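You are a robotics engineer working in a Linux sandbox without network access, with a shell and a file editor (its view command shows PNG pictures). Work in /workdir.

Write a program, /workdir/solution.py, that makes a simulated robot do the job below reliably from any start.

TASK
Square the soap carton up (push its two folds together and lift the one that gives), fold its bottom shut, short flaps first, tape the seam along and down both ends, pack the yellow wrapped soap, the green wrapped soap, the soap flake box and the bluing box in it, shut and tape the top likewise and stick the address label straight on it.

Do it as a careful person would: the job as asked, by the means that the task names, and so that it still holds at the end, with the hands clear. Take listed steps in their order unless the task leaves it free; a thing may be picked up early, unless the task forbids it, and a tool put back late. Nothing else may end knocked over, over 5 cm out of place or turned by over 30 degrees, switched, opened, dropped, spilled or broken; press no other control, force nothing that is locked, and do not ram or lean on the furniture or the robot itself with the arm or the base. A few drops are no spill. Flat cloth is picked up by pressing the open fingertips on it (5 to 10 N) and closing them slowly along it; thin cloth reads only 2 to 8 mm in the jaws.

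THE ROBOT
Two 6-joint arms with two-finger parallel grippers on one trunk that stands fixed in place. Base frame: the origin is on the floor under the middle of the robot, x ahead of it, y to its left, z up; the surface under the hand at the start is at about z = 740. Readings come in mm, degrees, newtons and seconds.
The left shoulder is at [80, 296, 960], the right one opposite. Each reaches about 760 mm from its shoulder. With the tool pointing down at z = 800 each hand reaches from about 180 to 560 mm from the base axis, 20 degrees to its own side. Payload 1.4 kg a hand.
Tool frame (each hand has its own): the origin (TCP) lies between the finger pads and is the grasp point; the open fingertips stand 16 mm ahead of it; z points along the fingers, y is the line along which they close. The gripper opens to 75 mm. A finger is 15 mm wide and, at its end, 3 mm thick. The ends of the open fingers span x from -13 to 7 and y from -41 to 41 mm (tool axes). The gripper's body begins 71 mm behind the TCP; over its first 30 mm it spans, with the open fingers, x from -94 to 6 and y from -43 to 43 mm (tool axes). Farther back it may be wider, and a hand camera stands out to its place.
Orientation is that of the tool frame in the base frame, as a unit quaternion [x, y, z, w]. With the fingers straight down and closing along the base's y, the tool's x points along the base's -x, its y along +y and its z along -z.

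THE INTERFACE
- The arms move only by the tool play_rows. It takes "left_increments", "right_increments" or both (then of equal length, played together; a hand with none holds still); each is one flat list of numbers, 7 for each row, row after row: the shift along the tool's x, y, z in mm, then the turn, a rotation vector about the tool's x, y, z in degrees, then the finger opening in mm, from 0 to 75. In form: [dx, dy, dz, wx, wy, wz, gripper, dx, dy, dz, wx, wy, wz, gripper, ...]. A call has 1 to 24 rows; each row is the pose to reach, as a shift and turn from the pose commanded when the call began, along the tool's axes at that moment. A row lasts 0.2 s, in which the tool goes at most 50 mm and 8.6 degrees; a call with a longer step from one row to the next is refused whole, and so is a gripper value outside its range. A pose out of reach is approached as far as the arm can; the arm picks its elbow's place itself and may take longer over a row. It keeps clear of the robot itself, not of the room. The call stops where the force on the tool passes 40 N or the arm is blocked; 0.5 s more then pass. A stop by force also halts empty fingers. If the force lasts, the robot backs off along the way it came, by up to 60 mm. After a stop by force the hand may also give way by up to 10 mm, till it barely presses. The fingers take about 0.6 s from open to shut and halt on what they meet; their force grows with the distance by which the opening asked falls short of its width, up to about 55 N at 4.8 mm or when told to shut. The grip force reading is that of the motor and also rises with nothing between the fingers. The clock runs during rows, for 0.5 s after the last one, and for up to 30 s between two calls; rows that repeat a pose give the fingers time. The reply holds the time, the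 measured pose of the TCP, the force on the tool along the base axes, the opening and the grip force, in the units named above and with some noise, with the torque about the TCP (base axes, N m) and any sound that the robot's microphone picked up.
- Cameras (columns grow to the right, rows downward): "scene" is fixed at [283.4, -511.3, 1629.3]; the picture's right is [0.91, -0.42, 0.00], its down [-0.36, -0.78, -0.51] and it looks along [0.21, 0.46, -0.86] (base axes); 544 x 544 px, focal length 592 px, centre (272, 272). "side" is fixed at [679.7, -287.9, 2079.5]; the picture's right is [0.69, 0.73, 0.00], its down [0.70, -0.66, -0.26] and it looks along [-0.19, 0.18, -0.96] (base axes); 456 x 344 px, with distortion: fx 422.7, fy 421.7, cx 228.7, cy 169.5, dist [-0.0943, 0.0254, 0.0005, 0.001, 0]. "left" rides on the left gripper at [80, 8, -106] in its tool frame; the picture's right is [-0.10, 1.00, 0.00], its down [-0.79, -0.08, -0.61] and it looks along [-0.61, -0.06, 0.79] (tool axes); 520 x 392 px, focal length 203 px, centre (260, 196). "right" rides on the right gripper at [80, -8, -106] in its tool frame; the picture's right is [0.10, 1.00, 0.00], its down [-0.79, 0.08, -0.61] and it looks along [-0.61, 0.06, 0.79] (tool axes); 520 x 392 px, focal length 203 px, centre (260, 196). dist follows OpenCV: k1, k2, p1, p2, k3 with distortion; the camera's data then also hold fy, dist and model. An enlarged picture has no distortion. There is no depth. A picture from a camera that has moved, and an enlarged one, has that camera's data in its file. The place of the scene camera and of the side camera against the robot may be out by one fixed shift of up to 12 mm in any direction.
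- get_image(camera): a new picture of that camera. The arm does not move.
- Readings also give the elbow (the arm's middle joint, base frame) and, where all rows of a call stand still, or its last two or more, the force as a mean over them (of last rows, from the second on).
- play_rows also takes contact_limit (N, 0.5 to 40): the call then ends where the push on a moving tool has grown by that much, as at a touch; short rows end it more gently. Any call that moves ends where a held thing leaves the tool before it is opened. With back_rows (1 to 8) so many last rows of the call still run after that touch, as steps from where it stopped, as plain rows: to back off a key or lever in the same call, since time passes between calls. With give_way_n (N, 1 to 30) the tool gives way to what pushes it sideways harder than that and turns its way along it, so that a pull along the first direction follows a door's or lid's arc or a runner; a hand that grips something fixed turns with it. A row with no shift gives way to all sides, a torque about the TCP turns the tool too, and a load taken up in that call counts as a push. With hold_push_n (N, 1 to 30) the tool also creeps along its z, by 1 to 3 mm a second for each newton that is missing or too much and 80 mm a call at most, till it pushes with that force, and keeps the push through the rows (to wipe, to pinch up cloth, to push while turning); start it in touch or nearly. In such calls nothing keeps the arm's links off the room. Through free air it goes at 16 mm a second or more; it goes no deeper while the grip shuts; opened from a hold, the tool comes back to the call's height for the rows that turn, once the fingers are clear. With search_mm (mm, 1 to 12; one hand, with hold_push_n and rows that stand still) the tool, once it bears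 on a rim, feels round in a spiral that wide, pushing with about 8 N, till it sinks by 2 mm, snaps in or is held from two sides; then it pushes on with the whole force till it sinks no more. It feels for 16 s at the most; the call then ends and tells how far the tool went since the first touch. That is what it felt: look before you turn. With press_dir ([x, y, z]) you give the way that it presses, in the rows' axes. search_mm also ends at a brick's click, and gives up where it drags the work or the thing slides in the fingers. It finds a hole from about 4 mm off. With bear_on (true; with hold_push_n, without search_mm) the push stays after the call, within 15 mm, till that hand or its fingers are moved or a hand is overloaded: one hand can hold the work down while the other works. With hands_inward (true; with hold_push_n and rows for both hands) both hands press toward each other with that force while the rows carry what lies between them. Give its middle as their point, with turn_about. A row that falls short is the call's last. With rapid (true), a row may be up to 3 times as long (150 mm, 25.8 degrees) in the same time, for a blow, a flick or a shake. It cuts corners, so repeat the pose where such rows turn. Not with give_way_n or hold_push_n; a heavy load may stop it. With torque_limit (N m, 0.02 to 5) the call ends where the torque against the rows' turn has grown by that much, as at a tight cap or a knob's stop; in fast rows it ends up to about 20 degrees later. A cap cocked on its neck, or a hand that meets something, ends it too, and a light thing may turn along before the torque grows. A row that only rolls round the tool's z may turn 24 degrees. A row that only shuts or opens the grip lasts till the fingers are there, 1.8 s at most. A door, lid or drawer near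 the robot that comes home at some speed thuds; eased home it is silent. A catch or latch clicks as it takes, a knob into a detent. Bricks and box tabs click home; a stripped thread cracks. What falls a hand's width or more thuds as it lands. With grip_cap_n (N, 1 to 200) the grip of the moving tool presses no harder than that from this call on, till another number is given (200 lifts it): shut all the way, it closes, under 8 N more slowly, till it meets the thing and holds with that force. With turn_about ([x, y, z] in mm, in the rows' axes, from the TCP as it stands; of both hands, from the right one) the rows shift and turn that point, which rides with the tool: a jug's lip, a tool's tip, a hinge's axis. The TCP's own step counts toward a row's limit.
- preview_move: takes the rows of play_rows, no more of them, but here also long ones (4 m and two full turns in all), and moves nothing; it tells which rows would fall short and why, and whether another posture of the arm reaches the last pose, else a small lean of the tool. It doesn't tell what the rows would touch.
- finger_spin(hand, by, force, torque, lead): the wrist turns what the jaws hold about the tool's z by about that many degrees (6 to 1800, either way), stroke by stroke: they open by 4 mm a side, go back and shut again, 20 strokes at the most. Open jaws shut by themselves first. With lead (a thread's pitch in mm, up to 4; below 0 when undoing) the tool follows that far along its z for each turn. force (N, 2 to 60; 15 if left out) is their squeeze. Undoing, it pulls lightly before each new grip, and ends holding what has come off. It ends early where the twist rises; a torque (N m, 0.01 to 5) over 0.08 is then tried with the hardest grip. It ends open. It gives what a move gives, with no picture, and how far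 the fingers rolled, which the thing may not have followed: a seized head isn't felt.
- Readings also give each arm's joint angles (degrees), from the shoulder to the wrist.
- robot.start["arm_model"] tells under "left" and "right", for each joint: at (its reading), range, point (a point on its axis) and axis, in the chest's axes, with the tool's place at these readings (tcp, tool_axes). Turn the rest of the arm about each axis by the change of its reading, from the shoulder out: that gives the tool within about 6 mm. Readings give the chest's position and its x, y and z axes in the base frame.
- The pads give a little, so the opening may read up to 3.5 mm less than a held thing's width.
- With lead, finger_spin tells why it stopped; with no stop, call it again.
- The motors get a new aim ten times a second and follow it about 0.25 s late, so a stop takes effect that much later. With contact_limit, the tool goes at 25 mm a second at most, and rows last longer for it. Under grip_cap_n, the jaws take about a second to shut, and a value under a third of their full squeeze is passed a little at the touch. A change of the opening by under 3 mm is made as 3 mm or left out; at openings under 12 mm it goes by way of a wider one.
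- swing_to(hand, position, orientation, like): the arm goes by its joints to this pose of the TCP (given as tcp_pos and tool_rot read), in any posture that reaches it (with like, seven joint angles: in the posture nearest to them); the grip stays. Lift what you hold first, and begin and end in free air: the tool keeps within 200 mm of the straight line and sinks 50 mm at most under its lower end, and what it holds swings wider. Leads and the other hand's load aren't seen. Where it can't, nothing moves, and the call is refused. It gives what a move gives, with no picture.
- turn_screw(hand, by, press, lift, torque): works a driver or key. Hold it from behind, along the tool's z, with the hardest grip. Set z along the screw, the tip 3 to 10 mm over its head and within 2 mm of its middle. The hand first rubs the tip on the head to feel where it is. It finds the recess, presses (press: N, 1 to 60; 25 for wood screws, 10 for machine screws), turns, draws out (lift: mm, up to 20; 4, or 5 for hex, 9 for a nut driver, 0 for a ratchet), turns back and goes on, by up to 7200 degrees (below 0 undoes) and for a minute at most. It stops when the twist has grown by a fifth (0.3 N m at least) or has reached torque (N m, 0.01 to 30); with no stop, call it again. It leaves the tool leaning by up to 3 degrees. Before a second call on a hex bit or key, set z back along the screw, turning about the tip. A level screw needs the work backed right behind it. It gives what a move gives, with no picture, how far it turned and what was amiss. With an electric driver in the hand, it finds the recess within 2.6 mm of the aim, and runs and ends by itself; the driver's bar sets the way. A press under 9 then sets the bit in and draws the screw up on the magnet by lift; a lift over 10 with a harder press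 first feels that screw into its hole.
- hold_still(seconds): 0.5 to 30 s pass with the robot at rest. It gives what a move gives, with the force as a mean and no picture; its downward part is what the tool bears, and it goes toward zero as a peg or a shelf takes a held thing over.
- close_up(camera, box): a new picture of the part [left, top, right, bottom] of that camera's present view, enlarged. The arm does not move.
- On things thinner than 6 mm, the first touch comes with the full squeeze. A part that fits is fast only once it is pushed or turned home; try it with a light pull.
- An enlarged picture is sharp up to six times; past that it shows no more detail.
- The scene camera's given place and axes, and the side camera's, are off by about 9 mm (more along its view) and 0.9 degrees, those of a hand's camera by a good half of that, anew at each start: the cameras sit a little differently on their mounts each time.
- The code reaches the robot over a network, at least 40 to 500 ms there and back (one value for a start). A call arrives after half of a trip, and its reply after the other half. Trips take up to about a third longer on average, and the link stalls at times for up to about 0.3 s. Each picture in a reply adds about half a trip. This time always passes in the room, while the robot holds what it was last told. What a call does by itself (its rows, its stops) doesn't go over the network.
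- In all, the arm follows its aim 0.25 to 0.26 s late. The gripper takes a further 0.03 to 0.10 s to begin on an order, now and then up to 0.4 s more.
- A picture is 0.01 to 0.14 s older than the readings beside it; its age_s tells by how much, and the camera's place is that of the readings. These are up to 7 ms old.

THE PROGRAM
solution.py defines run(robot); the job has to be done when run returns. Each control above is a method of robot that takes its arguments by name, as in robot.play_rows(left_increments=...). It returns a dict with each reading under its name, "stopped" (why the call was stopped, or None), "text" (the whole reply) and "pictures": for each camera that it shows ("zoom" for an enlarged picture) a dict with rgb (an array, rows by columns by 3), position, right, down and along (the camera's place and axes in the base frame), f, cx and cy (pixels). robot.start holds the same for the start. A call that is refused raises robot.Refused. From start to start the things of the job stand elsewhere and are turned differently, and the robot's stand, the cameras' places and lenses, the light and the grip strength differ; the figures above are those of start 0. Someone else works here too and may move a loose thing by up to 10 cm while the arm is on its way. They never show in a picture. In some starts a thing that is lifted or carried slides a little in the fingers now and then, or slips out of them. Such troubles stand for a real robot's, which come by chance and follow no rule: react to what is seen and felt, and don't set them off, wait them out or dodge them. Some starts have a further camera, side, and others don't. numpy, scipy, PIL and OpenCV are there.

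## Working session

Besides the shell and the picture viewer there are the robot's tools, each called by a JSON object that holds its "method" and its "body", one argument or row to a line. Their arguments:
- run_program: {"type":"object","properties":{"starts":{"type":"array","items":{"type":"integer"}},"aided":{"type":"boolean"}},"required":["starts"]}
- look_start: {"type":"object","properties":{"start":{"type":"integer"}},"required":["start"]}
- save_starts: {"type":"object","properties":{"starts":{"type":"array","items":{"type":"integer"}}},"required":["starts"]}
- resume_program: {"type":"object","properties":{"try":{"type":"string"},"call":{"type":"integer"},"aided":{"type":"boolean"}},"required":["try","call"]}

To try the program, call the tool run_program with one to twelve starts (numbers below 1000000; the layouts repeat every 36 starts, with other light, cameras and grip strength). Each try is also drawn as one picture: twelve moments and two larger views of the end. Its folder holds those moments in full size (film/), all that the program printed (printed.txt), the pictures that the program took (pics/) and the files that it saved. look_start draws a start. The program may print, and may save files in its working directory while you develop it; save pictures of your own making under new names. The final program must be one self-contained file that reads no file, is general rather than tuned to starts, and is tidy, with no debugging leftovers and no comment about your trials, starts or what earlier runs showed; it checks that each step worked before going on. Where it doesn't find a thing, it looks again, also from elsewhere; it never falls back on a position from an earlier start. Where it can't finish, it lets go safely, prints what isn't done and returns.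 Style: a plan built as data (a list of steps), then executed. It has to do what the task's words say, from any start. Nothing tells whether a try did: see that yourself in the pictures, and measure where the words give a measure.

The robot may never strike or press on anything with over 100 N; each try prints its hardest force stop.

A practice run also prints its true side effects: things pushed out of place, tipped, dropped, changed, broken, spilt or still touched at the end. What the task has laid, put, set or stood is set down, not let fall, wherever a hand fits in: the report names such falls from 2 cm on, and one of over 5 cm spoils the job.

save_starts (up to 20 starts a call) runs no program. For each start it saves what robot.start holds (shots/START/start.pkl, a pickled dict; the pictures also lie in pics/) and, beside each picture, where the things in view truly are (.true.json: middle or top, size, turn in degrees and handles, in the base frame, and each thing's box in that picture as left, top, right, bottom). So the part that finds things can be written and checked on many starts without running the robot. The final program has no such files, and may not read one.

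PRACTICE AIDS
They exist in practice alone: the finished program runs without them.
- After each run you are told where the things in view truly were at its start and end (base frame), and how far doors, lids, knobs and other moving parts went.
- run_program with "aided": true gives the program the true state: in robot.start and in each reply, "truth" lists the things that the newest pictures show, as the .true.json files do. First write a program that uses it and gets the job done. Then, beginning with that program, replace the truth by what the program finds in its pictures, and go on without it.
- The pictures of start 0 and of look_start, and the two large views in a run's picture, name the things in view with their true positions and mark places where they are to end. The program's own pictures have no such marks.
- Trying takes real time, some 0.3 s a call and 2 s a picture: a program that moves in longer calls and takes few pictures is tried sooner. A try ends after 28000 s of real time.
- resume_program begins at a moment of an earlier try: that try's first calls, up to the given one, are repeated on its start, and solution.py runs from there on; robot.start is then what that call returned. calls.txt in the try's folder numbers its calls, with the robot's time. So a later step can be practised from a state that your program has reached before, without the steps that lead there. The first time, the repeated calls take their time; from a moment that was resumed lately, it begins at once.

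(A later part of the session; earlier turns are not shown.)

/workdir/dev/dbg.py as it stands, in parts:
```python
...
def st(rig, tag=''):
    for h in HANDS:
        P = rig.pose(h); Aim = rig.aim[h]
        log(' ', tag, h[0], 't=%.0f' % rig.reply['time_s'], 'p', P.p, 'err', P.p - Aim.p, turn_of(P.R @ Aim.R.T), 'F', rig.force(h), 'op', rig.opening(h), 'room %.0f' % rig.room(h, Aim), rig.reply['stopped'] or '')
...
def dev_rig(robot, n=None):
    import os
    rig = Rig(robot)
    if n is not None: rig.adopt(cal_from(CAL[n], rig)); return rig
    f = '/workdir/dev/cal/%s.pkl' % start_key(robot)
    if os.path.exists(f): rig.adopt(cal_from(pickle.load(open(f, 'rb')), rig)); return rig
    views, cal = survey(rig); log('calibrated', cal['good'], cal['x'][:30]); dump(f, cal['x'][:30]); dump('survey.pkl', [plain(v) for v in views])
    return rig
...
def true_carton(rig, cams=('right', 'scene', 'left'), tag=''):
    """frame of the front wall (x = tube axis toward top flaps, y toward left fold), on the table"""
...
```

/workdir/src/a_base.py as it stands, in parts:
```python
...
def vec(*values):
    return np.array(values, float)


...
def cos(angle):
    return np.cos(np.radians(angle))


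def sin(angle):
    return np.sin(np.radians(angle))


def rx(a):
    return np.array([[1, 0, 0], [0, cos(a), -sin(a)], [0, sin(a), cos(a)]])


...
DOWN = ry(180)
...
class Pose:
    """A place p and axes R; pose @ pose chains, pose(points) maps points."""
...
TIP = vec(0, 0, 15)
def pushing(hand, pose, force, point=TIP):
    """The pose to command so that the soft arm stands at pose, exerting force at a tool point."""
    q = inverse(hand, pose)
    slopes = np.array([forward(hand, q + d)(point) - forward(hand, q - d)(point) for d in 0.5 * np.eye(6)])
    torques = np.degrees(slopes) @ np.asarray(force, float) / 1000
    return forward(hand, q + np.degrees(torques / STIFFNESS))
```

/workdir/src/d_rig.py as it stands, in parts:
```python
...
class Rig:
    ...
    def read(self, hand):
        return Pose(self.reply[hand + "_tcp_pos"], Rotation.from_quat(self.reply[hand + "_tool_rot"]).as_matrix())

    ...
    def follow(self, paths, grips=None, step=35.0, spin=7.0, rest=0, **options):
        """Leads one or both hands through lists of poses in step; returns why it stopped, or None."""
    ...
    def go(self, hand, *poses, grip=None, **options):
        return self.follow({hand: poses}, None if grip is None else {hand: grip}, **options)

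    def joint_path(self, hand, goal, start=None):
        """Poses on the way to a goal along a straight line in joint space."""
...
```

View /workdir/dev/t.png

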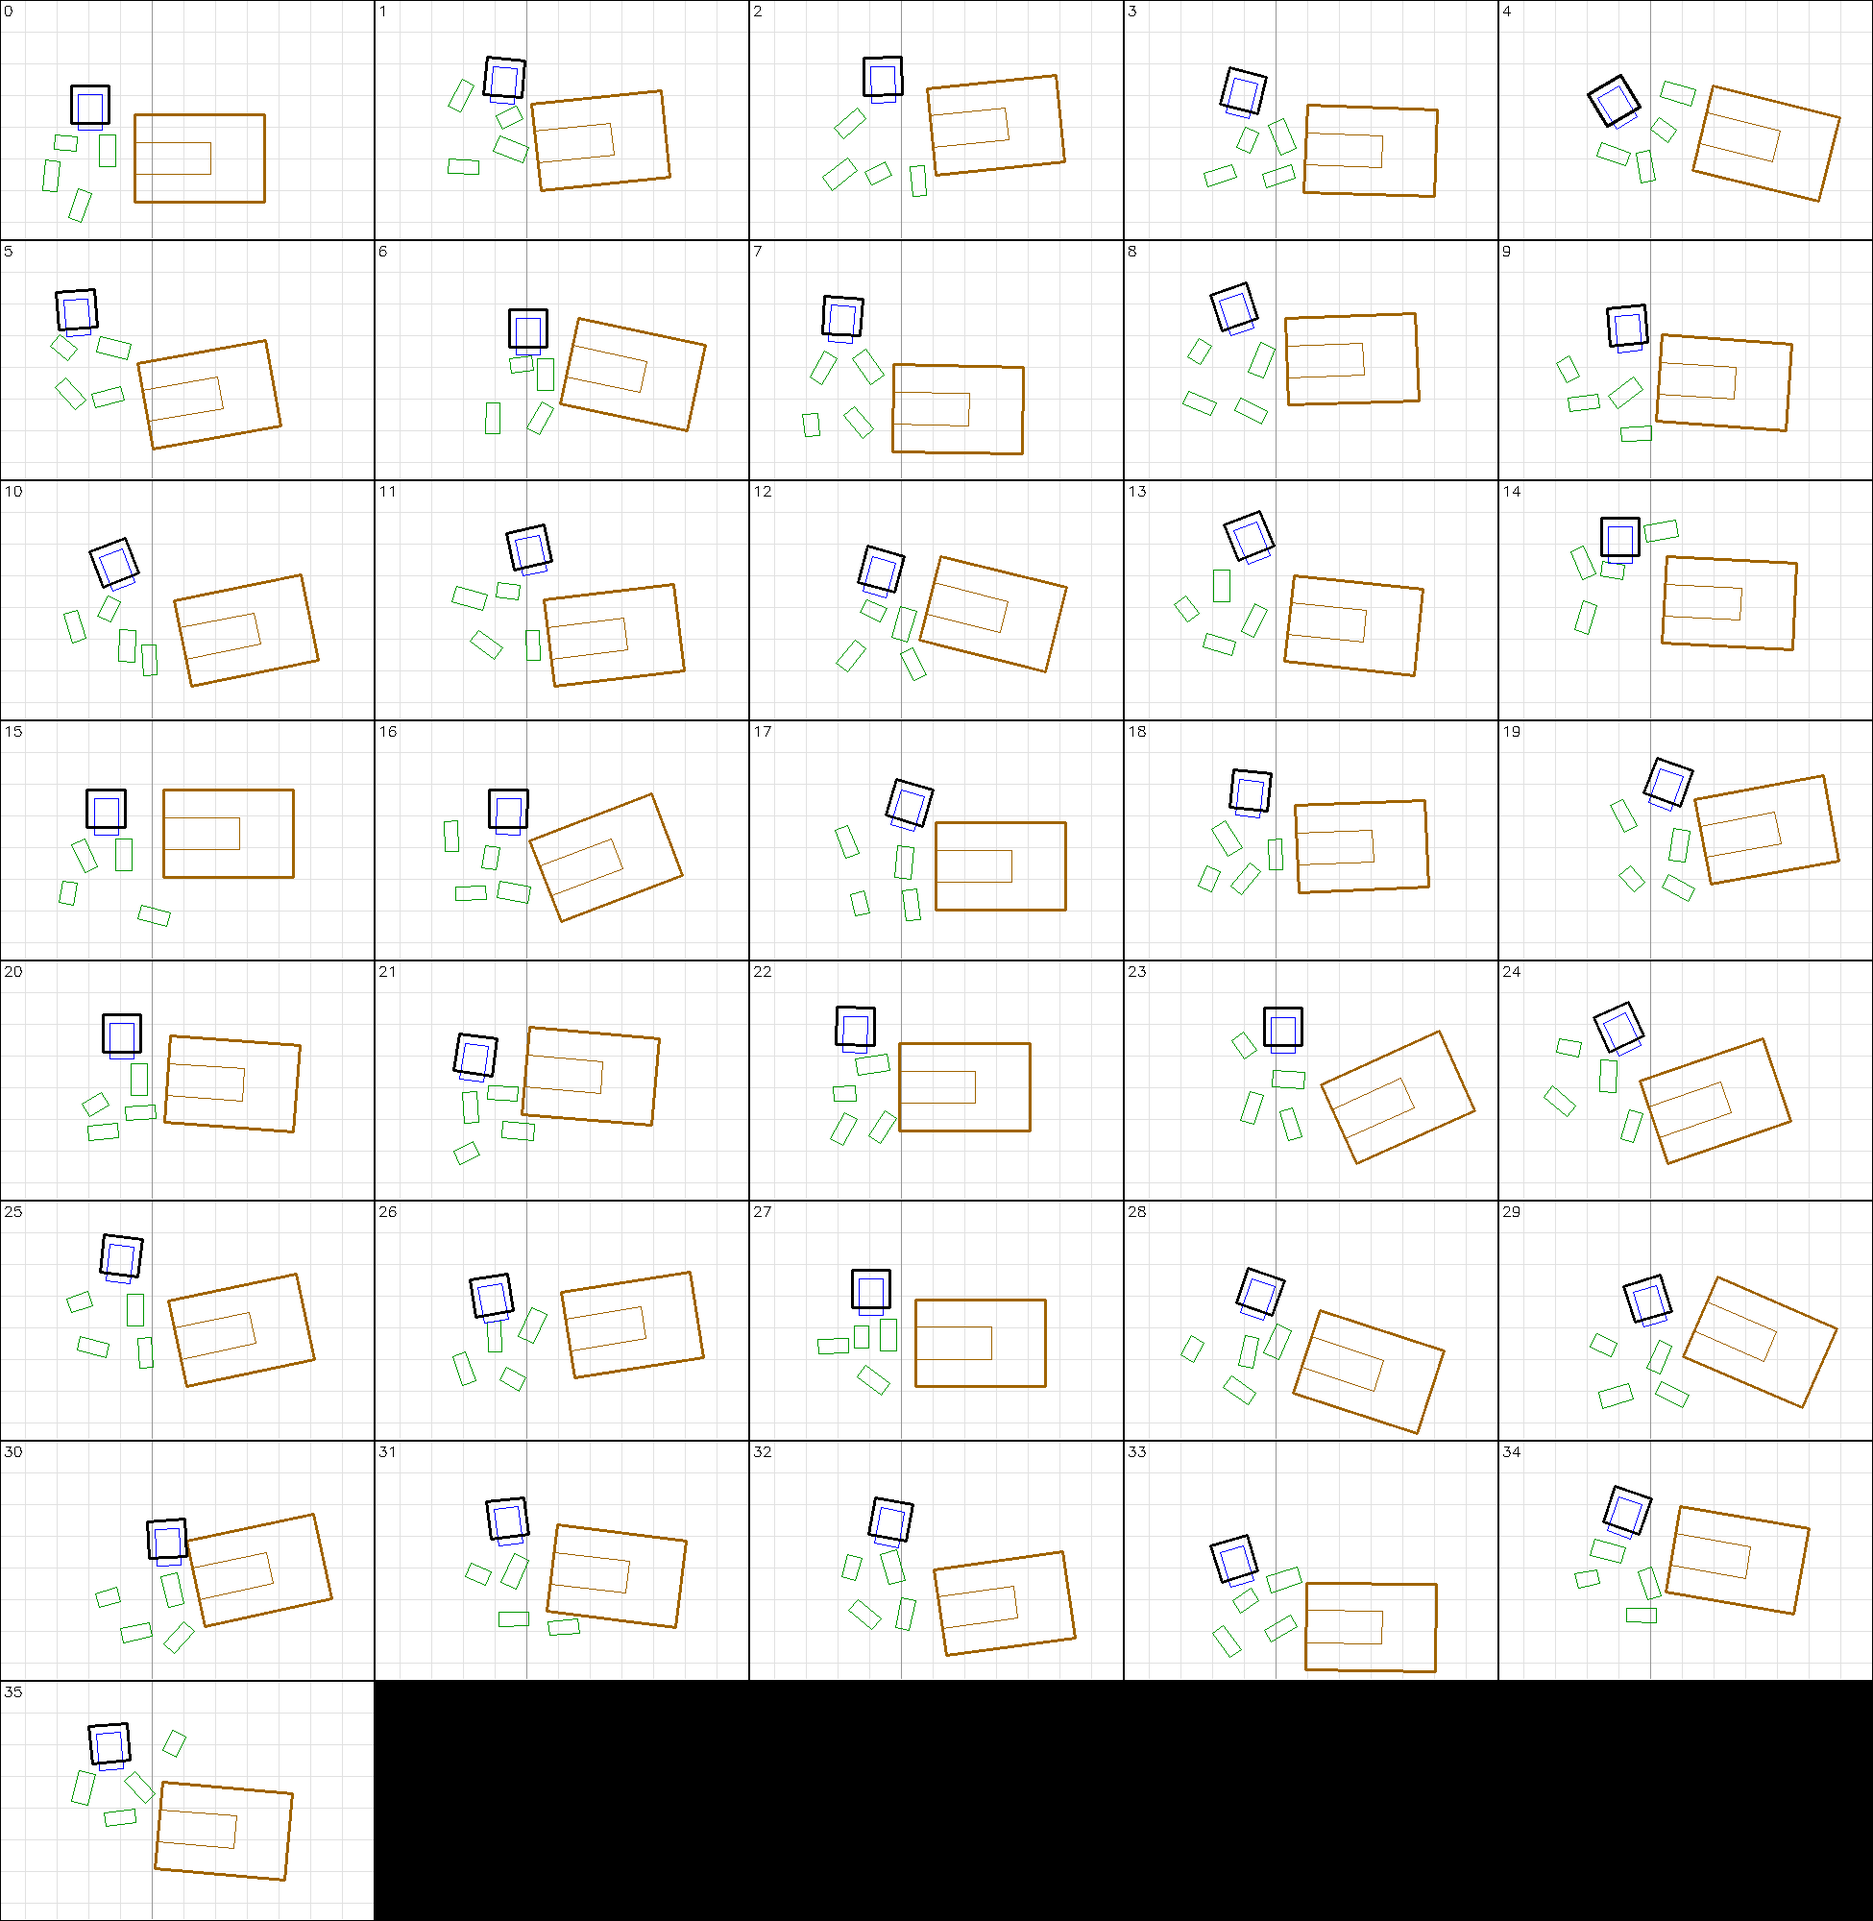

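```bash
cd /workdir && cat > dev/e13.py <<'EOF'
def run(robot):
    rig=dev_rig(robot)
    C,a,D=true_carton(rig,('scene','right'))
    def at(v,z,lean,point): 
        R=C.R@rx(lean)@DOWN
        return Pose(C((0,v,z))-R@point,R)
    L=lambda v,z,lean,F=(0,0,0): pushing('left',at(v,z,lean,TIP),C.R@vec(*F))
    R=lambda v,z,lean,F=(0,0,0): pushing('right',at(v,z,lean,TIP),C.R@vec(*F))
    ll,rl,h=-32,0,22
    rig.follow({'left':rig.joint_path('left',L(135,120,ll))+[L(135,8,ll)],'right':rig.joint_path('right',R(-315,120,rl))+[R(-315,8,rl)]},{'left':0,'right':0})
    rig.follow({'left':[L(128,2,ll),L(122,0,ll,(0,-6,-8))],'right':[R(-305,0,rl,(0,0,-2)),R(-299,0,rl,(0,4,-1))]},step=8)
    rig.follow({'left':[L(122,0,ll,(0,-7,-12))],'right':[R(-299,0,rl,(0,7,0)),R(-299,h,rl,(0,8,2))]},step=8)
    F=22
    rig.follow({'left':[L(122,0,ll,(0,-F*.9,-12))],'right':[R(-299,h,rl,(0,F,0))]},step=8,spin=3,rest=1); st(rig,'squeezed'); true_carton(rig)
    lp,rp=[],[]
    for th in range(10,91,5):
        vc=-290+20*th/90; f=np.interp(th,(10,20,40,90),(9,5,3,2))
        lp.append(L(vc+240+170*cos(th)+np.interp(th,(10,90),(2,6)),0,ll,(0,-f-1,-3))); rp.append(R(vc-9-2*sin(th),4+170*sin(th)-9,rl,(0,f,0)))
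    rig.follow({'left':lp[:7],'right':rp[:7]},step=14,spin=3); st(rig,'40'); true_carton(rig)
    rig.follow({'left':lp[7:],'right':rp[7:]},step=14,spin=3); st(rig,'90'); C2,a,D=true_carton(rig)
    arc=lambda th,r,F=(0,0,0): R(-270-r*cos(th)-9*sin(th),4+r*sin(th)-4*cos(th),rl,F)
    rig.go('right',arc(92,153),step=5)
    rig.go('left',L(-10,10,ll),L(130,120,ll),L(300,200,0)); st(rig,'left away'); true_carton(rig)
    for top in (120,135,150,162):
        rig.go('right',*[arc(t,np.interp(t,(92,130),(153,138))) for t in np.linspace(95,top,8)],step=14,rest=2); st(rig,f'top{top}'); true_carton(rig)
        rig.go('right',*[arc(t,np.interp(t,(92,130),(160,138))) for t in np.linspace(top,60,12)],step=20,rest=2); true_carton(rig,tag='back')
        rig.reply=robot.hold_still(seconds=4); true_carton(rig,tag='later')
        rig.go('right',*[arc(t,np.interp(t,(60,92),(164,153))) for t in np.linspace(60,92,5)],step=14)
EOF
./mk dev/e13.py
```

```text
14:57:54
```

{"method": "run_program", "body": {
  "starts": [0],
  "aided": true
}}

```text
start 0: the program ran to its end; ended at 103 s after 44 calls; force stops 2, the hardest at 40 N; side effects: none; picture: runs/023_start0/film.png
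truly, at the start (base frame, mm): soap carton middle [400.0, -65.0, 742.0], turned -90.0 degrees; wrapped soap middle [345.0, 318.0, 759.0], turned -5.0 degrees; soap carton inside top [355.0, -65.0, 828.0], turned -90.0 degrees; wrapped soap middle [252.0, 228.0, 759.0], turned -19.0 degrees; soap flake box middle [425.0, 140.0, 759.0], turned 0.0 degrees; bluing box middle [449.0, 272.0, 756.0], turned -96.0 degrees; address label middle [545.0, 195.0, 815.0], turned -90.0 degrees; soap carton left bottom flap middle [310.0, -30.0, 749.0], turned to 0.0 degrees (shut 90.0, open 0.0); soap carton front bottom flap middle [306.0, -65.0, 742.0], turned to 0.0 degrees (shut 90.0, open 0.0); soap carton left wall middle [400.0, -30.0, 749.0], turned to 2.0 degrees (shut 90.0, open 0.0); soap carton left top flap middle [490.0, -30.0, 749.0], turned to 0.0 degrees (shut 90.0, open 0.0); soap carton back bottom flap middle [306.0, -235.0, 752.0], turned to 0.0 degrees (shut 90.0, open 0.0); soap carton front top flap middle [494.0, -65.0, 742.0], turned to 0.0 degrees (shut 90.0, open 0.0); soap carton back wall middle [400.0, -235.0, 752.0], turned to 178.0 degrees (shut 90.0, open 0.0); soap carton right bottom flap middle [310.0, -270.0, 745.0], turned to -0.0 degrees (shut 90.0, open 0.0); label feeder middle [571.0, 195.0, 777.0], turned -90.0 degrees
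truly, at the end (base frame, mm): soap carton middle [405.0, -181.0, 742.0], turned -86.0 degrees; wrapped soap middle [345.0, 318.0, 759.0], turned -5.0 degrees; soap carton inside top [361.0, -184.0, 828.0], turned -86.0 degrees; wrapped soap middle [252.0, 228.0, 759.0], turned -19.0 degrees; soap flake box middle [425.0, 140.0, 759.0], turned 0.0 degrees; bluing box middle [449.0, 272.0, 756.0], turned -96.0 degrees; address label middle [545.0, 195.0, 815.0], turned -90.0 degrees; soap carton back wall middle [418.0, -350.0, 752.0], turned to 178.0 degrees (shut 90.0, open 0.0); soap carton back bottom flap middle [325.0, -357.0, 751.0], turned to 0.2 degrees (shut 90.0, open 0.0); soap carton back top flap middle [512.0, -343.0, 751.0], turned to 0.3 degrees (shut 90.0, open 0.0); soap carton front bottom flap middle [312.0, -188.0, 742.0], turned to 0.1 degrees (shut 90.0, open 0.0); red tape gun middle [409.0, -526.0, 769.0], turned -10.0 degrees; soap carton left wall middle [403.0, -146.0, 749.0], turned to 2.0 degrees (shut 90.0, open 0.0); soap carton left bottom flap middle [313.0, -152.0, 749.0], turned to 0.1 degrees (shut 90.0, open 0.0); label feeder middle [571.0, 195.0, 777.0], turned -90.0 degrees; soap carton front top flap middle [499.0, -174.0, 742.0], turned to 0.1 degrees (shut 90.0, open 0.0)
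truly, parts that move: soap carton left bottom flap turns from 90 (shut) to 0 (open) degrees: 0 at the start, 0 to 0.1 on the way, 0.1 at the end; soap carton front bottom flap turns from 90 (shut) to 0 (open) degrees: 0 at the start, 0 to 0.1 on the way, 0.1 at the end; soap carton left wall turns from 90 (shut) to 0 (open) degrees: 2 at the start, 2 to 9.1 on the way, 2 at the end; soap carton left top flap turns from 90 (shut) to 0 (open) degrees: 0 at the start, 0 to 0.2 on the way, 0.2 at the end; soap carton back bottom flap turns from 90 (shut) to 0 (open) degrees: 0 at the start, 0 to 0.2 on the way, 0.2 at the end; soap carton front top flap turns from 90 (shut) to 0 (open) degrees: 0 at the start, 0 to 0.1 on the way, 0.1 at the end; soap carton back wall turns from 90 (shut) to 0 (open) degrees: 178 at the start, 170.9 to 178 on the way, 178 at the end; soap carton right bottom flap turns from 90 (shut) to 0 (open) degrees: -0 at the start, -0 to 0.1 on the way, 0.1 at the end
```

```bash
cd /workdir && ./last
```

```text
15:00:20
runs/023_start0
  CARTON  [400.0, -65.0, 742.0] -90.0 0 walls 2.0 {}
  squeezed l t=15 p [398.9  66.3 755.4] err [ 8.5 55.5 -1.3] [9.5 2.1 4.9] F [-1.8 22.  12.1] op 0.0 room 51 
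  squeezed r t=15 p [ 391.6 -344.   777.6] err [ 11.9 -82.2 -10.9] [-18.6  -3.3   1.5] F [ -1.8 -19.9   1.5] op 0.0 room 37 
  CARTON  [399.0, -57.0, 742.0] -91.0 0 walls 9.1 {}
STOP ['stops so far: 1, the hardest at 40 N', 'stopped in row 13 (left hand): the force on the tool passed its limit at 40 N (the readings are from after the stop); the commanded pose is now the measured one']
  40 l t=20 p [404.   47.2 755.1] err [0. 0. 0.] [0. 0. 0.] F [-0.8 -0.7 -0.4] op 0.0 room 61 stopped in row 13 (left hand): the force on the tool passed its limit at 40 N (the readings are from after the stop); the comm
  40 r t=20 p [ 398.3 -353.   855.7] err [0. 0. 0.] [0. 0. 0.] F [-0.2 -0.4  1.3] op 0.0 room 28 stopped in row 13 (left hand): the force on the tool passed its limit at 40 N (the readings are from after the stop); the c
  CARTON  [404.0, -85.0, 742.0] -90.0 0 walls 2.0 {}
STOP ['stops so far: 2, the hardest at 40 N', 'stopped in row 6 (left hand): the force on the tool passed its limit at 40 N (the readings are from after the stop); the commanded pose is now the measured one']
  90 l t=22 p [405.   23.  755.4] err [0. 0. 0.] [0. 0. 0.] F [ 0.4  0.7 -0.1] op 0.0 room 60 stopped in row 6 (left hand): the force on the tool passed its limit at 40 N (the readings are from after the stop); the comma
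  90 r t=22 p [ 399.  -341.   876.2] err [0. 0. 0.] [0. 0. 0.] F [-0.1 -0.3  1.2] op 0.0 room 23 stopped in row 6 (left hand): the force on the tool passed its limit at 40 N (the readings are from after the stop); the co
  CARTON  [403.0, -106.0, 742.0] -90.0 0 walls 2.0 {}
  left away l t=29 p [400.  236.2 952.5] err [-0.   1.2 -2.5] [-0.2  0.5 -0. ] F [-2.6 -0.7 -3. ] op 0.0 room 8 
  left away r t=29 p [ 399.5 -337.8  908.3] err [-0.5  0.9 -3.8] [-0.   0.8  0. ] F [-0.3 -0.3 -1.4] op 0.0 room 17 
  CARTON  [405.0, -181.0, 742.0] -86.0 0 walls 2.0 {}
  top120 l t=32 p [400.4 236.2 952.8] err [ 0.4  1.2 -2.2] [-0.3  0.2 -0.1] F [-0.  -0.5 -1.9] op 0.0 room 8 
  top120 r t=32 p [ 397.8 -272.1  880.7] err [-2.2 -0.3 -3.3] [0.  0.6 0. ] F [ 1.3 -0.5  1.6] op 0.0 room 23 
  CARTON  [405.0, -181.0, 742.0] -86.0 0 walls 2.0 {}
  CARTON back [405.0, -181.0, 742.0] -86.0 0 walls 2.0 {}
  CARTON later [405.0, -181.0, 742.0] -86.0 0 walls 2.0 {}
  top135 l t=50 p [401.3 236.8 954.4] err [ 1.3  1.8 -0.6] [-0.3  0.   0.1] F [ 0.5 -0.3 -1.5] op 0.0 room 8 
  top135 r t=50 p [ 398.1 -243.7  856.5] err [-1.9  0.1 -2.9] [-0.2  0.7  0. ] F [ 0.8 -0.3  1.6] op 0.0 room 27 
  CARTON  [405.0, -181.0, 742.0] -86.0 0 walls 2.0 {}
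  CARTON back [405.0, -181.0, 742.0] -86.0 0 walls 2.0 {}
  CARTON later [405.0, -181.0, 742.0] -86.0 0 walls 2.0 {}
  top150 l t=67 p [401.7 237.1 955.2] err [1.7 2.1 0.2] [-0.3 -0.2  0.1] F [ 0.6 -0.3 -0.8] op 0.0 room 8 
  top150 r t=67 p [ 394.9 -220.6  828.8] err [-5.1 -0.6 -2.6] [-0.2  0.6  0. ] F [-0.7 -1.1  1.5] op 0.0 room 32 
  CARTON  [405.0, -181.0, 742.0] -86.0 0 walls 2.0 {}
  CARTON back [405.0, -181.0, 742.0] -86.0 0 walls 2.0 {}
  CARTON later [405.0, -181.0, 742.0] -86.0 0 walls 2.0 {}
  top162 l t=87 p [402.4 237.3 956.4] err [2.4 2.3 1.4] [-0.4 -0.3  0. ] F [ 0.7 -0.3 -0.6] op 0.0 room 8 
  top162 r t=87 p [ 396.8 -207.8  802.4] err [-3.2 -1.2 -3. ] [-0.1  0.6  0.1] F [-0.3 -0.7  1.6] op 0.0 room 37 
  CARTON  [405.0, -181.0, 742.0] -86.0 0 walls 2.0 {}
  CARTON back [405.0, -181.0, 742.0] -86.0 0 walls 2.0 {}
  CARTON later [405.0, -181.0, 742.0] -86.0 0 walls 2.0 {}
```

```bash
cd /workdir
python3 - <<'EOF'
s=open('/workdir/dev/e13.py').read()
a=s.index('    lp,rp=[],[]'); b=s.index('    arc=lambda')
s=s[:a]+'''    lp,rp=[],[]
    for th in range(10,91,5):
        f=np.interp(th,(10,20,40,90),(10,6,3,1.5))
        lp.append(L(124,0,ll,(0,-f,-6))); rp.append(R(-114-170*cos(th)-7-2*sin(th),4+170*sin(th)-9,rl,(0,f,0)))
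    rig.follow({'left':lp[:7],'right':rp[:7]},step=14,spin=3); st(rig,'40'); true_carton(rig)
    rig.follow({'left':lp[7:],'right':rp[7:]},step=14,spin=3); st(rig,'90'); C2,a,D=true_carton(rig)
    rig.go('left',L(127,12,ll),step=5)
    rig.follow({'left':[L(-23,12,ll,(0,-1.5,0))],'right':[R(-273,165,rl,(0,1,0))]},step=15); st(rig,'shifted'); C2,a,D=true_carton(rig)
'''+s[b:]
s=s.replace("R(-270-r*cos","R(-264-r*cos").replace("L(300,200,0)","L(300,160,0)")
open('/workdir/dev/e13.py','w').write(s)
EOF
./mk dev/e13.py
```

```text
15:00:56
```

{"method": "run_program", "body": {
  "starts": [0],
  "aided": true
}}

```text
start 0: the program ran to its end; ended at 110 s after 47 calls; force stops 0; side effects: none; picture: runs/024_start0/film.png
truly, at the start (base frame, mm): soap carton middle [400.0, -65.0, 742.0], turned -90.0 degrees; wrapped soap middle [345.0, 318.0, 759.0], turned -5.0 degrees; soap carton inside top [355.0, -65.0, 828.0], turned -90.0 degrees; wrapped soap middle [252.0, 228.0, 759.0], turned -19.0 degrees; soap flake box middle [425.0, 140.0, 759.0], turned 0.0 degrees; bluing box middle [449.0, 272.0, 756.0], turned -96.0 degrees; address label middle [545.0, 195.0, 815.0], turned -90.0 degrees; soap carton left bottom flap middle [310.0, -30.0, 749.0], turned to 0.0 degrees (shut 90.0, open 0.0); soap carton front bottom flap middle [306.0, -65.0, 742.0], turned to 0.0 degrees (shut 90.0, open 0.0); soap carton left wall middle [400.0, -30.0, 749.0], turned to 2.0 degrees (shut 90.0, open 0.0); soap carton left top flap middle [490.0, -30.0, 749.0], turned to 0.0 degrees (shut 90.0, open 0.0); soap carton back bottom flap middle [306.0, -235.0, 752.0], turned to 0.0 degrees (shut 90.0, open 0.0); soap carton front top flap middle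 [494.0, -65.0, 742.0], turned to 0.0 degrees (shut 90.0, open 0.0); soap carton back wall middle [400.0, -235.0, 752.0], turned to 178.0 degrees (shut 90.0, open 0.0); soap carton right bottom flap middle [310.0, -270.0, 745.0], turned to -0.0 degrees (shut 90.0, open 0.0); label feeder middle [571.0, 195.0, 777.0], turned -90.0 degrees
truly, at the end (base frame, mm): soap carton middle [401.0, -110.0, 742.0], turned -94.0 degrees; wrapped soap middle [345.0, 318.0, 759.0], turned -5.0 degrees; soap carton inside top [357.0, -107.0, 828.0], turned -94.0 degrees; wrapped soap middle [252.0, 228.0, 759.0], turned -19.0 degrees; soap flake box middle [425.0, 140.0, 759.0], turned 0.0 degrees; bluing box middle [449.0, 272.0, 756.0], turned -96.0 degrees; address label middle [545.0, 195.0, 815.0], turned -90.0 degrees; soap carton back wall middle [390.0, -274.0, 788.0], turned to 165.5 degrees (shut 90.0, open 0.0); soap carton right wall middle [388.0, -312.0, 763.0], turned to 14.5 degrees (shut 90.0, open 0.0); soap carton back bottom flap middle [297.0, -268.0, 788.0], turned to 0.1 degrees (shut 90.0, open 0.0); soap carton back top flap middle [484.0, -280.0, 788.0], turned to 0.0 degrees (shut 90.0, open 0.0); soap carton right bottom flap middle [298.0, -306.0, 763.0], turned to -0.1 degrees (shut 90.0, open 0.0); soap carton right top flap middle [478.0, -318.0, 763.0], turned to -0.0 degrees (shut 90.0, open 0.0); red tape gun middle [409.0, -486.0, 769.0], turned 10.0 degrees; label feeder middle [571.0, 195.0, 777.0], turned -90.0 degrees; soap carton front bottom flap middle [307.0, -103.0, 742.0], turned to 0.8 degrees (shut 90.0, open 0.0)
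truly, parts that move: soap carton left bottom flap turns from 90 (shut) to 0 (open) degrees: 0 at the start, 0 to 0 on the way, 0 at the end; soap carton front bottom flap turns from 90 (shut) to 0 (open) degrees: 0 at the start, 0 to 1.1 on the way, 0.8 at the end; soap carton left wall turns from 90 (shut) to 0 (open) degrees: 2 at the start, 2 to 90.1 on the way, 14.5 at the end; soap carton left top flap turns from 90 (shut) to 0 (open) degrees: 0 at the start, 0 to 0 on the way, 0 at the end; soap carton back bottom flap turns from 90 (shut) to 0 (open) degrees: 0 at the start, 0 to 0.1 on the way, 0.1 at the end; soap carton front top flap turns from 90 (shut) to 0 (open) degrees: 0 at the start, 0 to 1.1 on the way, 0.8 at the end; soap carton back wall turns from 90 (shut) to 0 (open) degrees: 178 at the start, 89.9 to 178 on the way, 165.5 at the end; soap carton right bottom flap turns from 90 (shut) to 0 (open) degrees: -0 at the start, -0.1 to -0 on the way, -0.1 at the end
```

```bash
cd /workdir && ./last
```

```text
15:03:51
runs/024_start0
  CARTON  [400.0, -65.0, 742.0] -90.0 0 walls 2.0 {}
  squeezed l t=15 p [398.1  67.5 755.1] err [ 7.7 56.6 -1.6] [9.7 2.2 4.9] F [ 0.  21.7 12.2] op 0.0 room 51 
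  squeezed r t=15 p [ 392.  -342.7  778. ] err [ 12.3 -81.  -10.5] [-18.3  -3.4   1.6] F [  1.9 -20.2   1.6] op 0.0 room 37 
  CARTON  [399.0, -56.0, 742.0] -91.0 0 walls 9.3 {}
  40 l t=19 p [398.6  71.5 754. ] err [ 4.8  4.3 14.8] [-0.7  0.1  0.8] F [-0.8  3.6  8.7] op 0.0 room 60 
  40 r t=19 p [ 399.  -331.1  859.3] err [ -0.5 -27.6  -0.1] [-5.6  0.1  0.3] F [-3.2 -5.3 -1.4] op 0.0 room 28 
  CARTON  [401.0, -53.0, 766.0] -90.0 12 walls 9.0 {}
  90 l t=25 p [398.7  72.  753.8] err [ 5.8 -1.4 17.6] [-2.1 -0.2  0.5] F [0.  2.6 8.4] op 0.0 room 61 
  90 r t=25 p [ 399.5 -192.4  923.8] err [ -1.4 -11.9   3.4] [-2.7  0.  -0.1] F [-4.4 -4.5  0.6] op 0.0 room 14 
  CARTON  [402.0, -57.0, 743.0] -90.0 1 walls 87.2 {}
  shifted l t=30 p [400.7 -78.2 762.3] err [ 0.   9.2 -7. ] [2.2 0.5 0.5] F [-5.   4.7  0.4] op 0.0 room 46 
  shifted r t=30 p [ 397.  -340.1  921.2] err [-2.7 -6.8  1.2] [-2.   0.2 -0.2] F [-3.6  1.1 -1. ] op 0.0 room 15 
  CARTON  [401.0, -207.0, 746.0] -91.0 2 walls 89.4 {}
  left away l t=36 p [400.3 237.  915.2] err [0.3 2.  0.2] [0.2 0.3 0.1] F [-2.2  0.1 -1.8] op 0.0 room 17 
  left away r t=36 p [ 397.6 -337.9  914.4] err [-2.4 -5.2  2.3] [-1.3  0.1 -0. ] F [ 0.8 -0.8  2.3] op 0.0 room 17 
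  CARTON  [400.0, -129.0, 742.0] -93.0 0 walls 32.0 {'fbf': 1.1}
  top120 l t=39 p [400.7 237.  915.5] err [0.7 2.  0.5] [0.2 0.1 0.2] F [-0.3 -0.4 -1.2] op 0.0 room 17 
  top120 r t=39 p [ 399.1 -267.5  883.9] err [-0.9 -1.6 -0.1] [-0.8  0.   0.1] F [ 0.1 -0.7  1.8] op 0.0 room 23 
  CARTON  [400.0, -129.0, 742.0] -93.0 0 walls 32.0 {'fbf': 1.1, 'ftf': 1.1}
  CARTON back [400.0, -129.0, 742.0] -93.0 0 walls 32.0 {'ftf': 1.1}
  CARTON later [400.0, -129.0, 742.0] -93.0 0 walls 32.0 {'ftf': 1.1}
  top135 l t=56 p [401.7 237.4 916.3] err [1.7 2.4 1.3] [ 0.1 -0.1  0.1] F [ 0.2 -0.4 -1.2] op 0.0 room 17 
  top135 r t=56 p [ 398.2 -239.7  859.7] err [-1.8 -1.9  0.3] [-0.3 -0.2  0. ] F [ 0.1 -0.6  1.5] op 0.0 room 27 
  CARTON  [400.0, -129.0, 742.0] -93.0 0 walls 32.0 {'fbf': 1.1, 'ftf': 1.1}
  CARTON back [400.0, -129.0, 742.0] -93.0 0 walls 32.0 {'fbf': 1.1}
  CARTON later [400.0, -129.0, 742.0] -93.0 0 walls 32.0 {'fbf': 1.1}
  top150 l t=74 p [402.2 237.5 917.2] err [2.2 2.5 2.2] [ 0.1 -0.2  0.1] F [ 0.2 -0.4 -0.6] op 0.0 room 17 
  top150 r t=74 p [ 398.1 -216.4  832.7] err [-1.9 -2.4  1.2] [-0.7 -0.3 -0.2] F [ 0.1 -0.7  2.1] op 0.0 room 32 
  CARTON  [400.0, -121.0, 742.0] -93.0 0 walls 24.0 {'fbf': 1.1, 'ftf': 1.1}
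  CARTON back [400.0, -121.0, 742.0] -93.0 0 walls 24.0 {}
  CARTON later [400.0, -121.0, 742.0] -93.0 0 walls 24.0 {}
  top162 l t=94 p [402.7 237.6 917.9] err [2.7 2.6 2.9] [ 0.1 -0.3 -0.1] F [ 0.3 -0.2 -0.4] op 0.0 room 17 
  top162 r t=94 p [ 398.1 -204.4  806. ] err [-1.9 -3.9  0.6] [-0.5  0.1  0.1] F [ 1.1 -0.7  2. ] op 0.0 room 37 
  CARTON  [401.0, -110.0, 742.0] -94.0 0 walls 14.5 {}
  CARTON back [401.0, -110.0, 742.0] -94.0 0 walls 14.5 {}
  CARTON later [401.0, -110.0, 742.0] -94.0 0 walls 14.5 {}
```

```bash
cd /workdir && cat > dev/e13.py <<'EOF'
def run(robot):
    rig=dev_rig(robot)
    C,a,D=true_carton(rig,('scene','right'))
    def at(v,z,lean,point): 
        R=C.R@rx(lean)@DOWN
        return Pose(C((0,v,z))-R@point,R)
    PF=vec(0,7.7,3)
    L=lambda v,z,lean,F=(0,0,0): pushing('left',at(v,z,lean,TIP),C.R@vec(*F))
    R=lambda v,z,lean,F=(0,0,0): pushing('right',at(v,z,lean,PF),C.R@vec(*F),PF)
    ll,rl,h=-32,0,36
    rig.follow({'left':rig.joint_path('left',L(135,120,ll))+[L(135,8,ll)],'right':rig.joint_path('right',R(-308,120,rl))+[R(-308,20,rl)]},{'left':0,'right':0})
    rig.follow({'left':[L(128,2,ll),L(122,0,ll,(0,-6,-8))],'right':[R(-297,13,rl,(0,0,-2)),R(-290,13,rl,(0,4,-1))]},step=8)
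    rig.follow({'left':[L(122,0,ll,(0,-7,-12))],'right':[R(-290,13,rl,(0,7,0)),R(-288,h,rl,(0,8,2))]},step=8)
    F=22
    rig.follow({'left':[L(122,0,ll,(0,-F*.9,-12))],'right':[R(-286,h,rl,(0,F,0))]},step=8,spin=3,rest=1); st(rig,'squeezed'); true_carton(rig)
    def corner(b,th,push,along=0):
        return R(b-170*cos(th)-3*sin(th),7.5+170*sin(th),np.clip(35-th,-45,0),(0,push*cos(th)+along*sin(th),-push*sin(th)+along*cos(th)))
    lp,rp=[],[]
    for th in range(15,91,5):
        f=np.interp(th,(10,25,45,90),(20,13,7,5))
        lp.append(L(124,0,ll,(0,-f*cos(th)-1,-6))); rp.append(corner(-114,th,f,1.3))
    rig.follow({'left':lp[:6],'right':rp[:6]},step=14,spin=3); st(rig,'40'); true_carton(rig)
    rig.follow({'left':lp[6:],'right':rp[6:]},step=14,spin=4); st(rig,'90'); C2,a,D=true_carton(rig)
    rig.follow({'left':[L(127,12,ll)],'right':[corner(-114,90,2,1.3)]},step=5)
    rig.follow({'left':[L(-23,12,ll,(0,-2.5,0))],'right':[corner(-264,90,2,1.3)]},step=15); st(rig,'shifted'); C2,a,D=true_carton(rig)
    rig.go('right',corner(-264,90,6,1.3),step=5)
    rig.go('left',L(-10,10,ll),L(130,120,ll),L(300,160,0)); st(rig,'left away'); true_carton(rig)
    for top in (125,140,155,166):
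        rig.go('right',*[corner(-264,t,4,1.3) for t in np.linspace(95,top,8)],step=14,rest=2); st(rig,f'top{top}'); true_carton(rig)
        rig.go('right',*[corner(-264,t,3,0) for t in np.linspace(top,95,8)],step=20,rest=0); true_carton(rig,tag='95')
        rig.go('right',*[corner(-264,t,-1,0) for t in np.linspace(95,45,8)],step=20,rest=2); _,a,_=true_carton(rig,tag='back')
        rig.reply=robot.hold_still(seconds=3); C2,a,_=true_carton(rig,tag='later')
        if a<65:
            rig.go('left',L(130,120,ll),L(0,12,ll),L(-20,12,ll))
        rig.go('right',*[corner(-264,t,5,1.3) for t in np.linspace(min(a,85),90,6)],step=14)
        if a<65: rig.go('left',L(-10,10,ll),L(130,120,ll),L(300,160,0))
EOF
./mk dev/e13.py
```

```text
15:04:48
```

{"method": "run_program", "body": {
  "starts": [0],
  "aided": true
}}

```text
start 0: the program ran to its end; ended at 128 s after 55 calls; force stops 0; side effects: soap carton back is still touched; picture: runs/025_start0/film.png
truly, at the start (base frame, mm): soap carton middle [400.0, -65.0, 742.0], turned -90.0 degrees; wrapped soap middle [345.0, 318.0, 759.0], turned -5.0 degrees; soap carton inside top [355.0, -65.0, 828.0], turned -90.0 degrees; wrapped soap middle [252.0, 228.0, 759.0], turned -19.0 degrees; soap flake box middle [425.0, 140.0, 759.0], turned 0.0 degrees; bluing box middle [449.0, 272.0, 756.0], turned -96.0 degrees; address label middle [545.0, 195.0, 815.0], turned -90.0 degrees; soap carton left bottom flap middle [310.0, -30.0, 749.0], turned to 0.0 degrees (shut 90.0, open 0.0); soap carton front bottom flap middle [306.0, -65.0, 742.0], turned to 0.0 degrees (shut 90.0, open 0.0); soap carton left wall middle [400.0, -30.0, 749.0], turned to 2.0 degrees (shut 90.0, open 0.0);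 soap carton left top flap middle [490.0, -30.0, 749.0], turned to 0.0 degrees (shut 90.0, open 0.0); soap carton back bottom flap middle [306.0, -235.0, 752.0], turned to 0.0 degrees (shut 90.0, open 0.0); soap carton front top flap middle [494.0, -65.0, 742.0], turned to 0.0 degrees (shut 90.0, open 0.0); soap carton back wall middle [400.0, -235.0, 752.0], turned to 178.0 degrees (shut 90.0, open 0.0); soap carton right bottom flap middle [310.0, -270.0, 745.0], turned to -0.0 degrees (shut 90.0, open 0.0); label feeder middle [571.0, 195.0, 777.0], turned -90.0 degrees
truly, at the end (base frame, mm): soap carton middle [413.0, -195.0, 742.0], turned -91.0 degrees; wrapped soap middle [345.0, 318.0, 759.0], turned -5.0 degrees; soap carton inside top [368.0, -195.0, 828.0], turned -91.0 degrees; wrapped soap middle [252.0, 228.0, 759.0], turned -19.0 degrees; soap flake box middle [425.0, 140.0, 759.0], turned 0.0 degrees; bluing box middle [449.0, 272.0, 756.0], turned -96.0 degrees; address label middle [545.0, 195.0, 815.0], turned -90.0 degrees; soap carton right wall middle [412.0, -310.0, 829.0], turned to 94.8 degrees (shut 90.0, open 0.0); soap carton right bottom flap middle [322.0, -309.0, 828.0], turned to -0.0 degrees (shut 90.0, open 0.0); soap carton right top flap middle [501.0, -311.0, 828.0], turned to -0.0 degrees (shut 90.0, open 0.0); soap carton back wall middle [413.0, -181.0, 915.0], turned to 85.2 degrees (shut 90.0, open 0.0); soap carton back bottom flap middle [319.0, -180.0, 915.0], turned to 0.0 degrees (shut 90.0, open 0.0); soap carton back top flap middle [507.0, -182.0, 915.0], turned to 0.0 degrees (shut 90.0, open 0.0); red tape gun middle [409.0, -486.0, 769.0], turned 10.0 degrees; soap carton front bottom flap middle [319.0, -194.0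, 742.0], turned to 0.1 degrees (shut 90.0, open 0.0); label feeder middle [571.0, 195.0, 777.0], turned -90.0 degrees
truly, parts that move: soap carton left bottom flap turns from 90 (shut) to 0 (open) degrees: 0 at the start, 0 to 0 on the way, 0 at the end; soap carton front bottom flap turns from 90 (shut) to 0 (open) degrees: 0 at the start, 0 to 0.1 on the way, 0.1 at the end; soap carton left wall turns from 90 (shut) to 0 (open) degrees: 2 at the start, 2 to 135 on the way, 93.1 at the end; soap carton left top flap turns from 90 (shut) to 0 (open) degrees: 0 at the start, 0 to 4.6 on the way, 1.2 at the end; soap carton back bottom flap turns from 90 (shut) to 0 (open) degrees: 0 at the start, 0 to 0 on the way, 0 at the end; soap carton front top flap turns from 90 (shut) to 0 (open) degrees: 0 at the start, 0 to 0.1 on the way, 0.1 at the end; soap carton back wall turns from 90 (shut) to 0 (open) degrees: 178 at the start, 45 to 178 on the way, 85.2 at the end; soap carton right bottom flap turns from 90 (shut) to 0 (open) degrees: -0 at the start, -0 to -0 on the way, -0 at the end
```

```bash
cd /workdir && ./last
```

```text
15:07:16
runs/025_start0
  CARTON  [400.0, -65.0, 742.0] -90.0 0 walls 2.0 {}
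  squeezed l t=15 p [399.   66.3 755. ] err [ 8.6 55.5 -1.7] [9.5 2.1 4.9] F [-1.7 22.  12.1] op 0.0 room 51 
  squeezed r t=15 p [ 393.  -343.7  779. ] err [ 11.5 -82.7 -10.1] [-17.9  -3.1   1.3] F [ -0.3 -21.    1.6] op 0.0 room 38 
  CARTON  [400.0, -57.0, 742.0] -91.0 0 walls 9.6 {}
  40 l t=18 p [399.6  69.1 754.7] err [ 3.7 20.1  6. ] [3.  0.9 1.9] F [0.8 7.6 8.4] op 0.0 room 56 
  40 r t=18 p [ 397.7 -315.1  853.9] err [ -0.9 -29.9   2.6] [-6.6 -0.1  0.1] F [ 0.2 -7.5  0.6] op 0.0 room 29 
  CARTON  [401.0, -57.0, 742.0] -91.0 0 walls 37.1 {}
  90 l t=23 p [400.   70.8 753.3] err [ 7.4 -4.7 18. ] [-2.7 -0.2  1.1] F [0.2 2.3 5.7] op 0.0 room 61 
  90 r t=23 p [ 432.8 -174.6  921.9] err [27.8 -3.8 18.3] [ 0.4 -7.5  3.2] F [-12.5 -10.2   9.5] op 0.0 room -14 
  CARTON  [419.0, -58.0, 742.0] -82.0 0 walls 91.3 {'ltf': 4.6}
  shifted l t=29 p [401.5 -80.8 769.1] err [ 0.4 11.5 -3.4] [2.3 0.7 0.7] F [-4.   6.7  1.1] op 0.0 room 46 
  shifted r t=29 p [ 399.6 -336.6  924.4] err [-1.8 -8.7  8. ] [-2.7  1.   0.3] F [ 1.5 -0.2  1.4] op 0.0 room 11 
  CARTON  [405.0, -212.0, 742.0] -92.0 0 walls 88.4 {'ltf': 1.3}
  left away l t=34 p [401.  234.4 914.3] err [ 1.  -0.6 -0.7] [ 0.1  0.3 -0.2] F [ 3.1 -1.8  0.6] op 0.0 room 17 
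  left away r t=34 p [ 399.7 -335.2  923.2] err [ -3.3 -13.6  19.6] [-4.7  1.1  1.2] F [ 2.5 -0.6  7.7] op 0.0 room 13 
  CARTON  [405.0, -212.0, 742.0] -92.0 0 walls 88.3 {}
  top125 l t=38 p [401.1 234.4 914.5] err [ 1.1 -0.6 -0.5] [ 0.1  0.3 -0.2] F [ 0.3 -0.5 -1.2] op 0.0 room 17 
  top125 r t=38 p [ 401.1 -239.6  891.9] err [-1.1 -4.3  9.7] [-0.8  0.2  0.6] F [-4.1 -3.4  1.8] op 0.0 room 1 
  CARTON  [405.0, -211.0, 742.0] -92.0 0 walls 124.1 {}
  CARTON 95 [406.0, -210.0, 742.0] -92.0 0 walls 96.4 {}
  CARTON back [406.0, -210.0, 742.0] -92.0 0 walls 58.7 {}
  CARTON later [406.0, -210.0, 742.0] -92.0 0 walls 58.7 {}
  top140 l t=66 p [400.2 234.6 915.2] err [ 0.2 -0.4  0.2] [-0.2  0.2 -0.2] F [ 0.1 -0.2 -1.4] op 0.0 room 17 
  top140 r t=66 p [ 404.4 -214.2  866.2] err [ 2.8 -7.2 11.2] [-1.1 -0.1  0.8] F [-4.8 -5.6  4.1] op 0.0 room -1 
  CARTON  [406.0, -204.0, 742.0] -92.0 0 walls 135.0 {}
  CARTON 95 [406.0, -204.0, 742.0] -92.0 0 walls 97.2 {}
  CARTON back [406.0, -204.0, 742.0] -92.0 0 walls 82.4 {}
  CARTON later [406.0, -204.0, 742.0] -92.0 0 walls 82.4 {}
  top155 l t=87 p [401.  234.7 916.3] err [ 1.  -0.3  1.3] [-0.2 -0.1 -0.2] F [ 1.1 -0.5 -0.4] op 0.0 room 17 
  top155 r t=87 p [ 404.6 -212.7  865.4] err [  4.  -25.2  44.2] [-6.1  1.2  2.5] F [-1.2 -5.9 11.5] op 0.0 room -1 
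  CARTON  [405.0, -203.0, 742.0] -92.0 0 walls 135.0 {}
  CARTON 95 [405.0, -202.0, 742.0] -92.0 0 walls 97.2 {}
  CARTON back [405.0, -202.0, 742.0] -92.0 0 walls 90.7 {}
  CARTON later [405.0, -202.0, 742.0] -92.0 0 walls 90.7 {}
  top166 l t=109 p [401.3 235.2 917.1] err [1.3 0.2 2.1] [-0.2 -0.2 -0.2] F [ 1.  -0.2 -1. ] op 0.0 room 17 
  top166 r t=109 p [ 412.6 -206.1  864.2] err [ 12.9 -26.6  70.6] [-6.6 -0.9  4.1] F [-11.4 -11.7  23.1] op 0.0 room -1 
  CARTON  [413.0, -195.0, 742.0] -91.0 0 walls 135.0 {}
  CARTON 95 [413.0, -195.0, 742.0] -91.0 0 walls 95.1 {}
  CARTON back [413.0, -195.0, 742.0] -91.0 0 walls 93.1 {}
  CARTON later [413.0, -195.0, 742.0] -91.0 0 walls 93.1 {}
```

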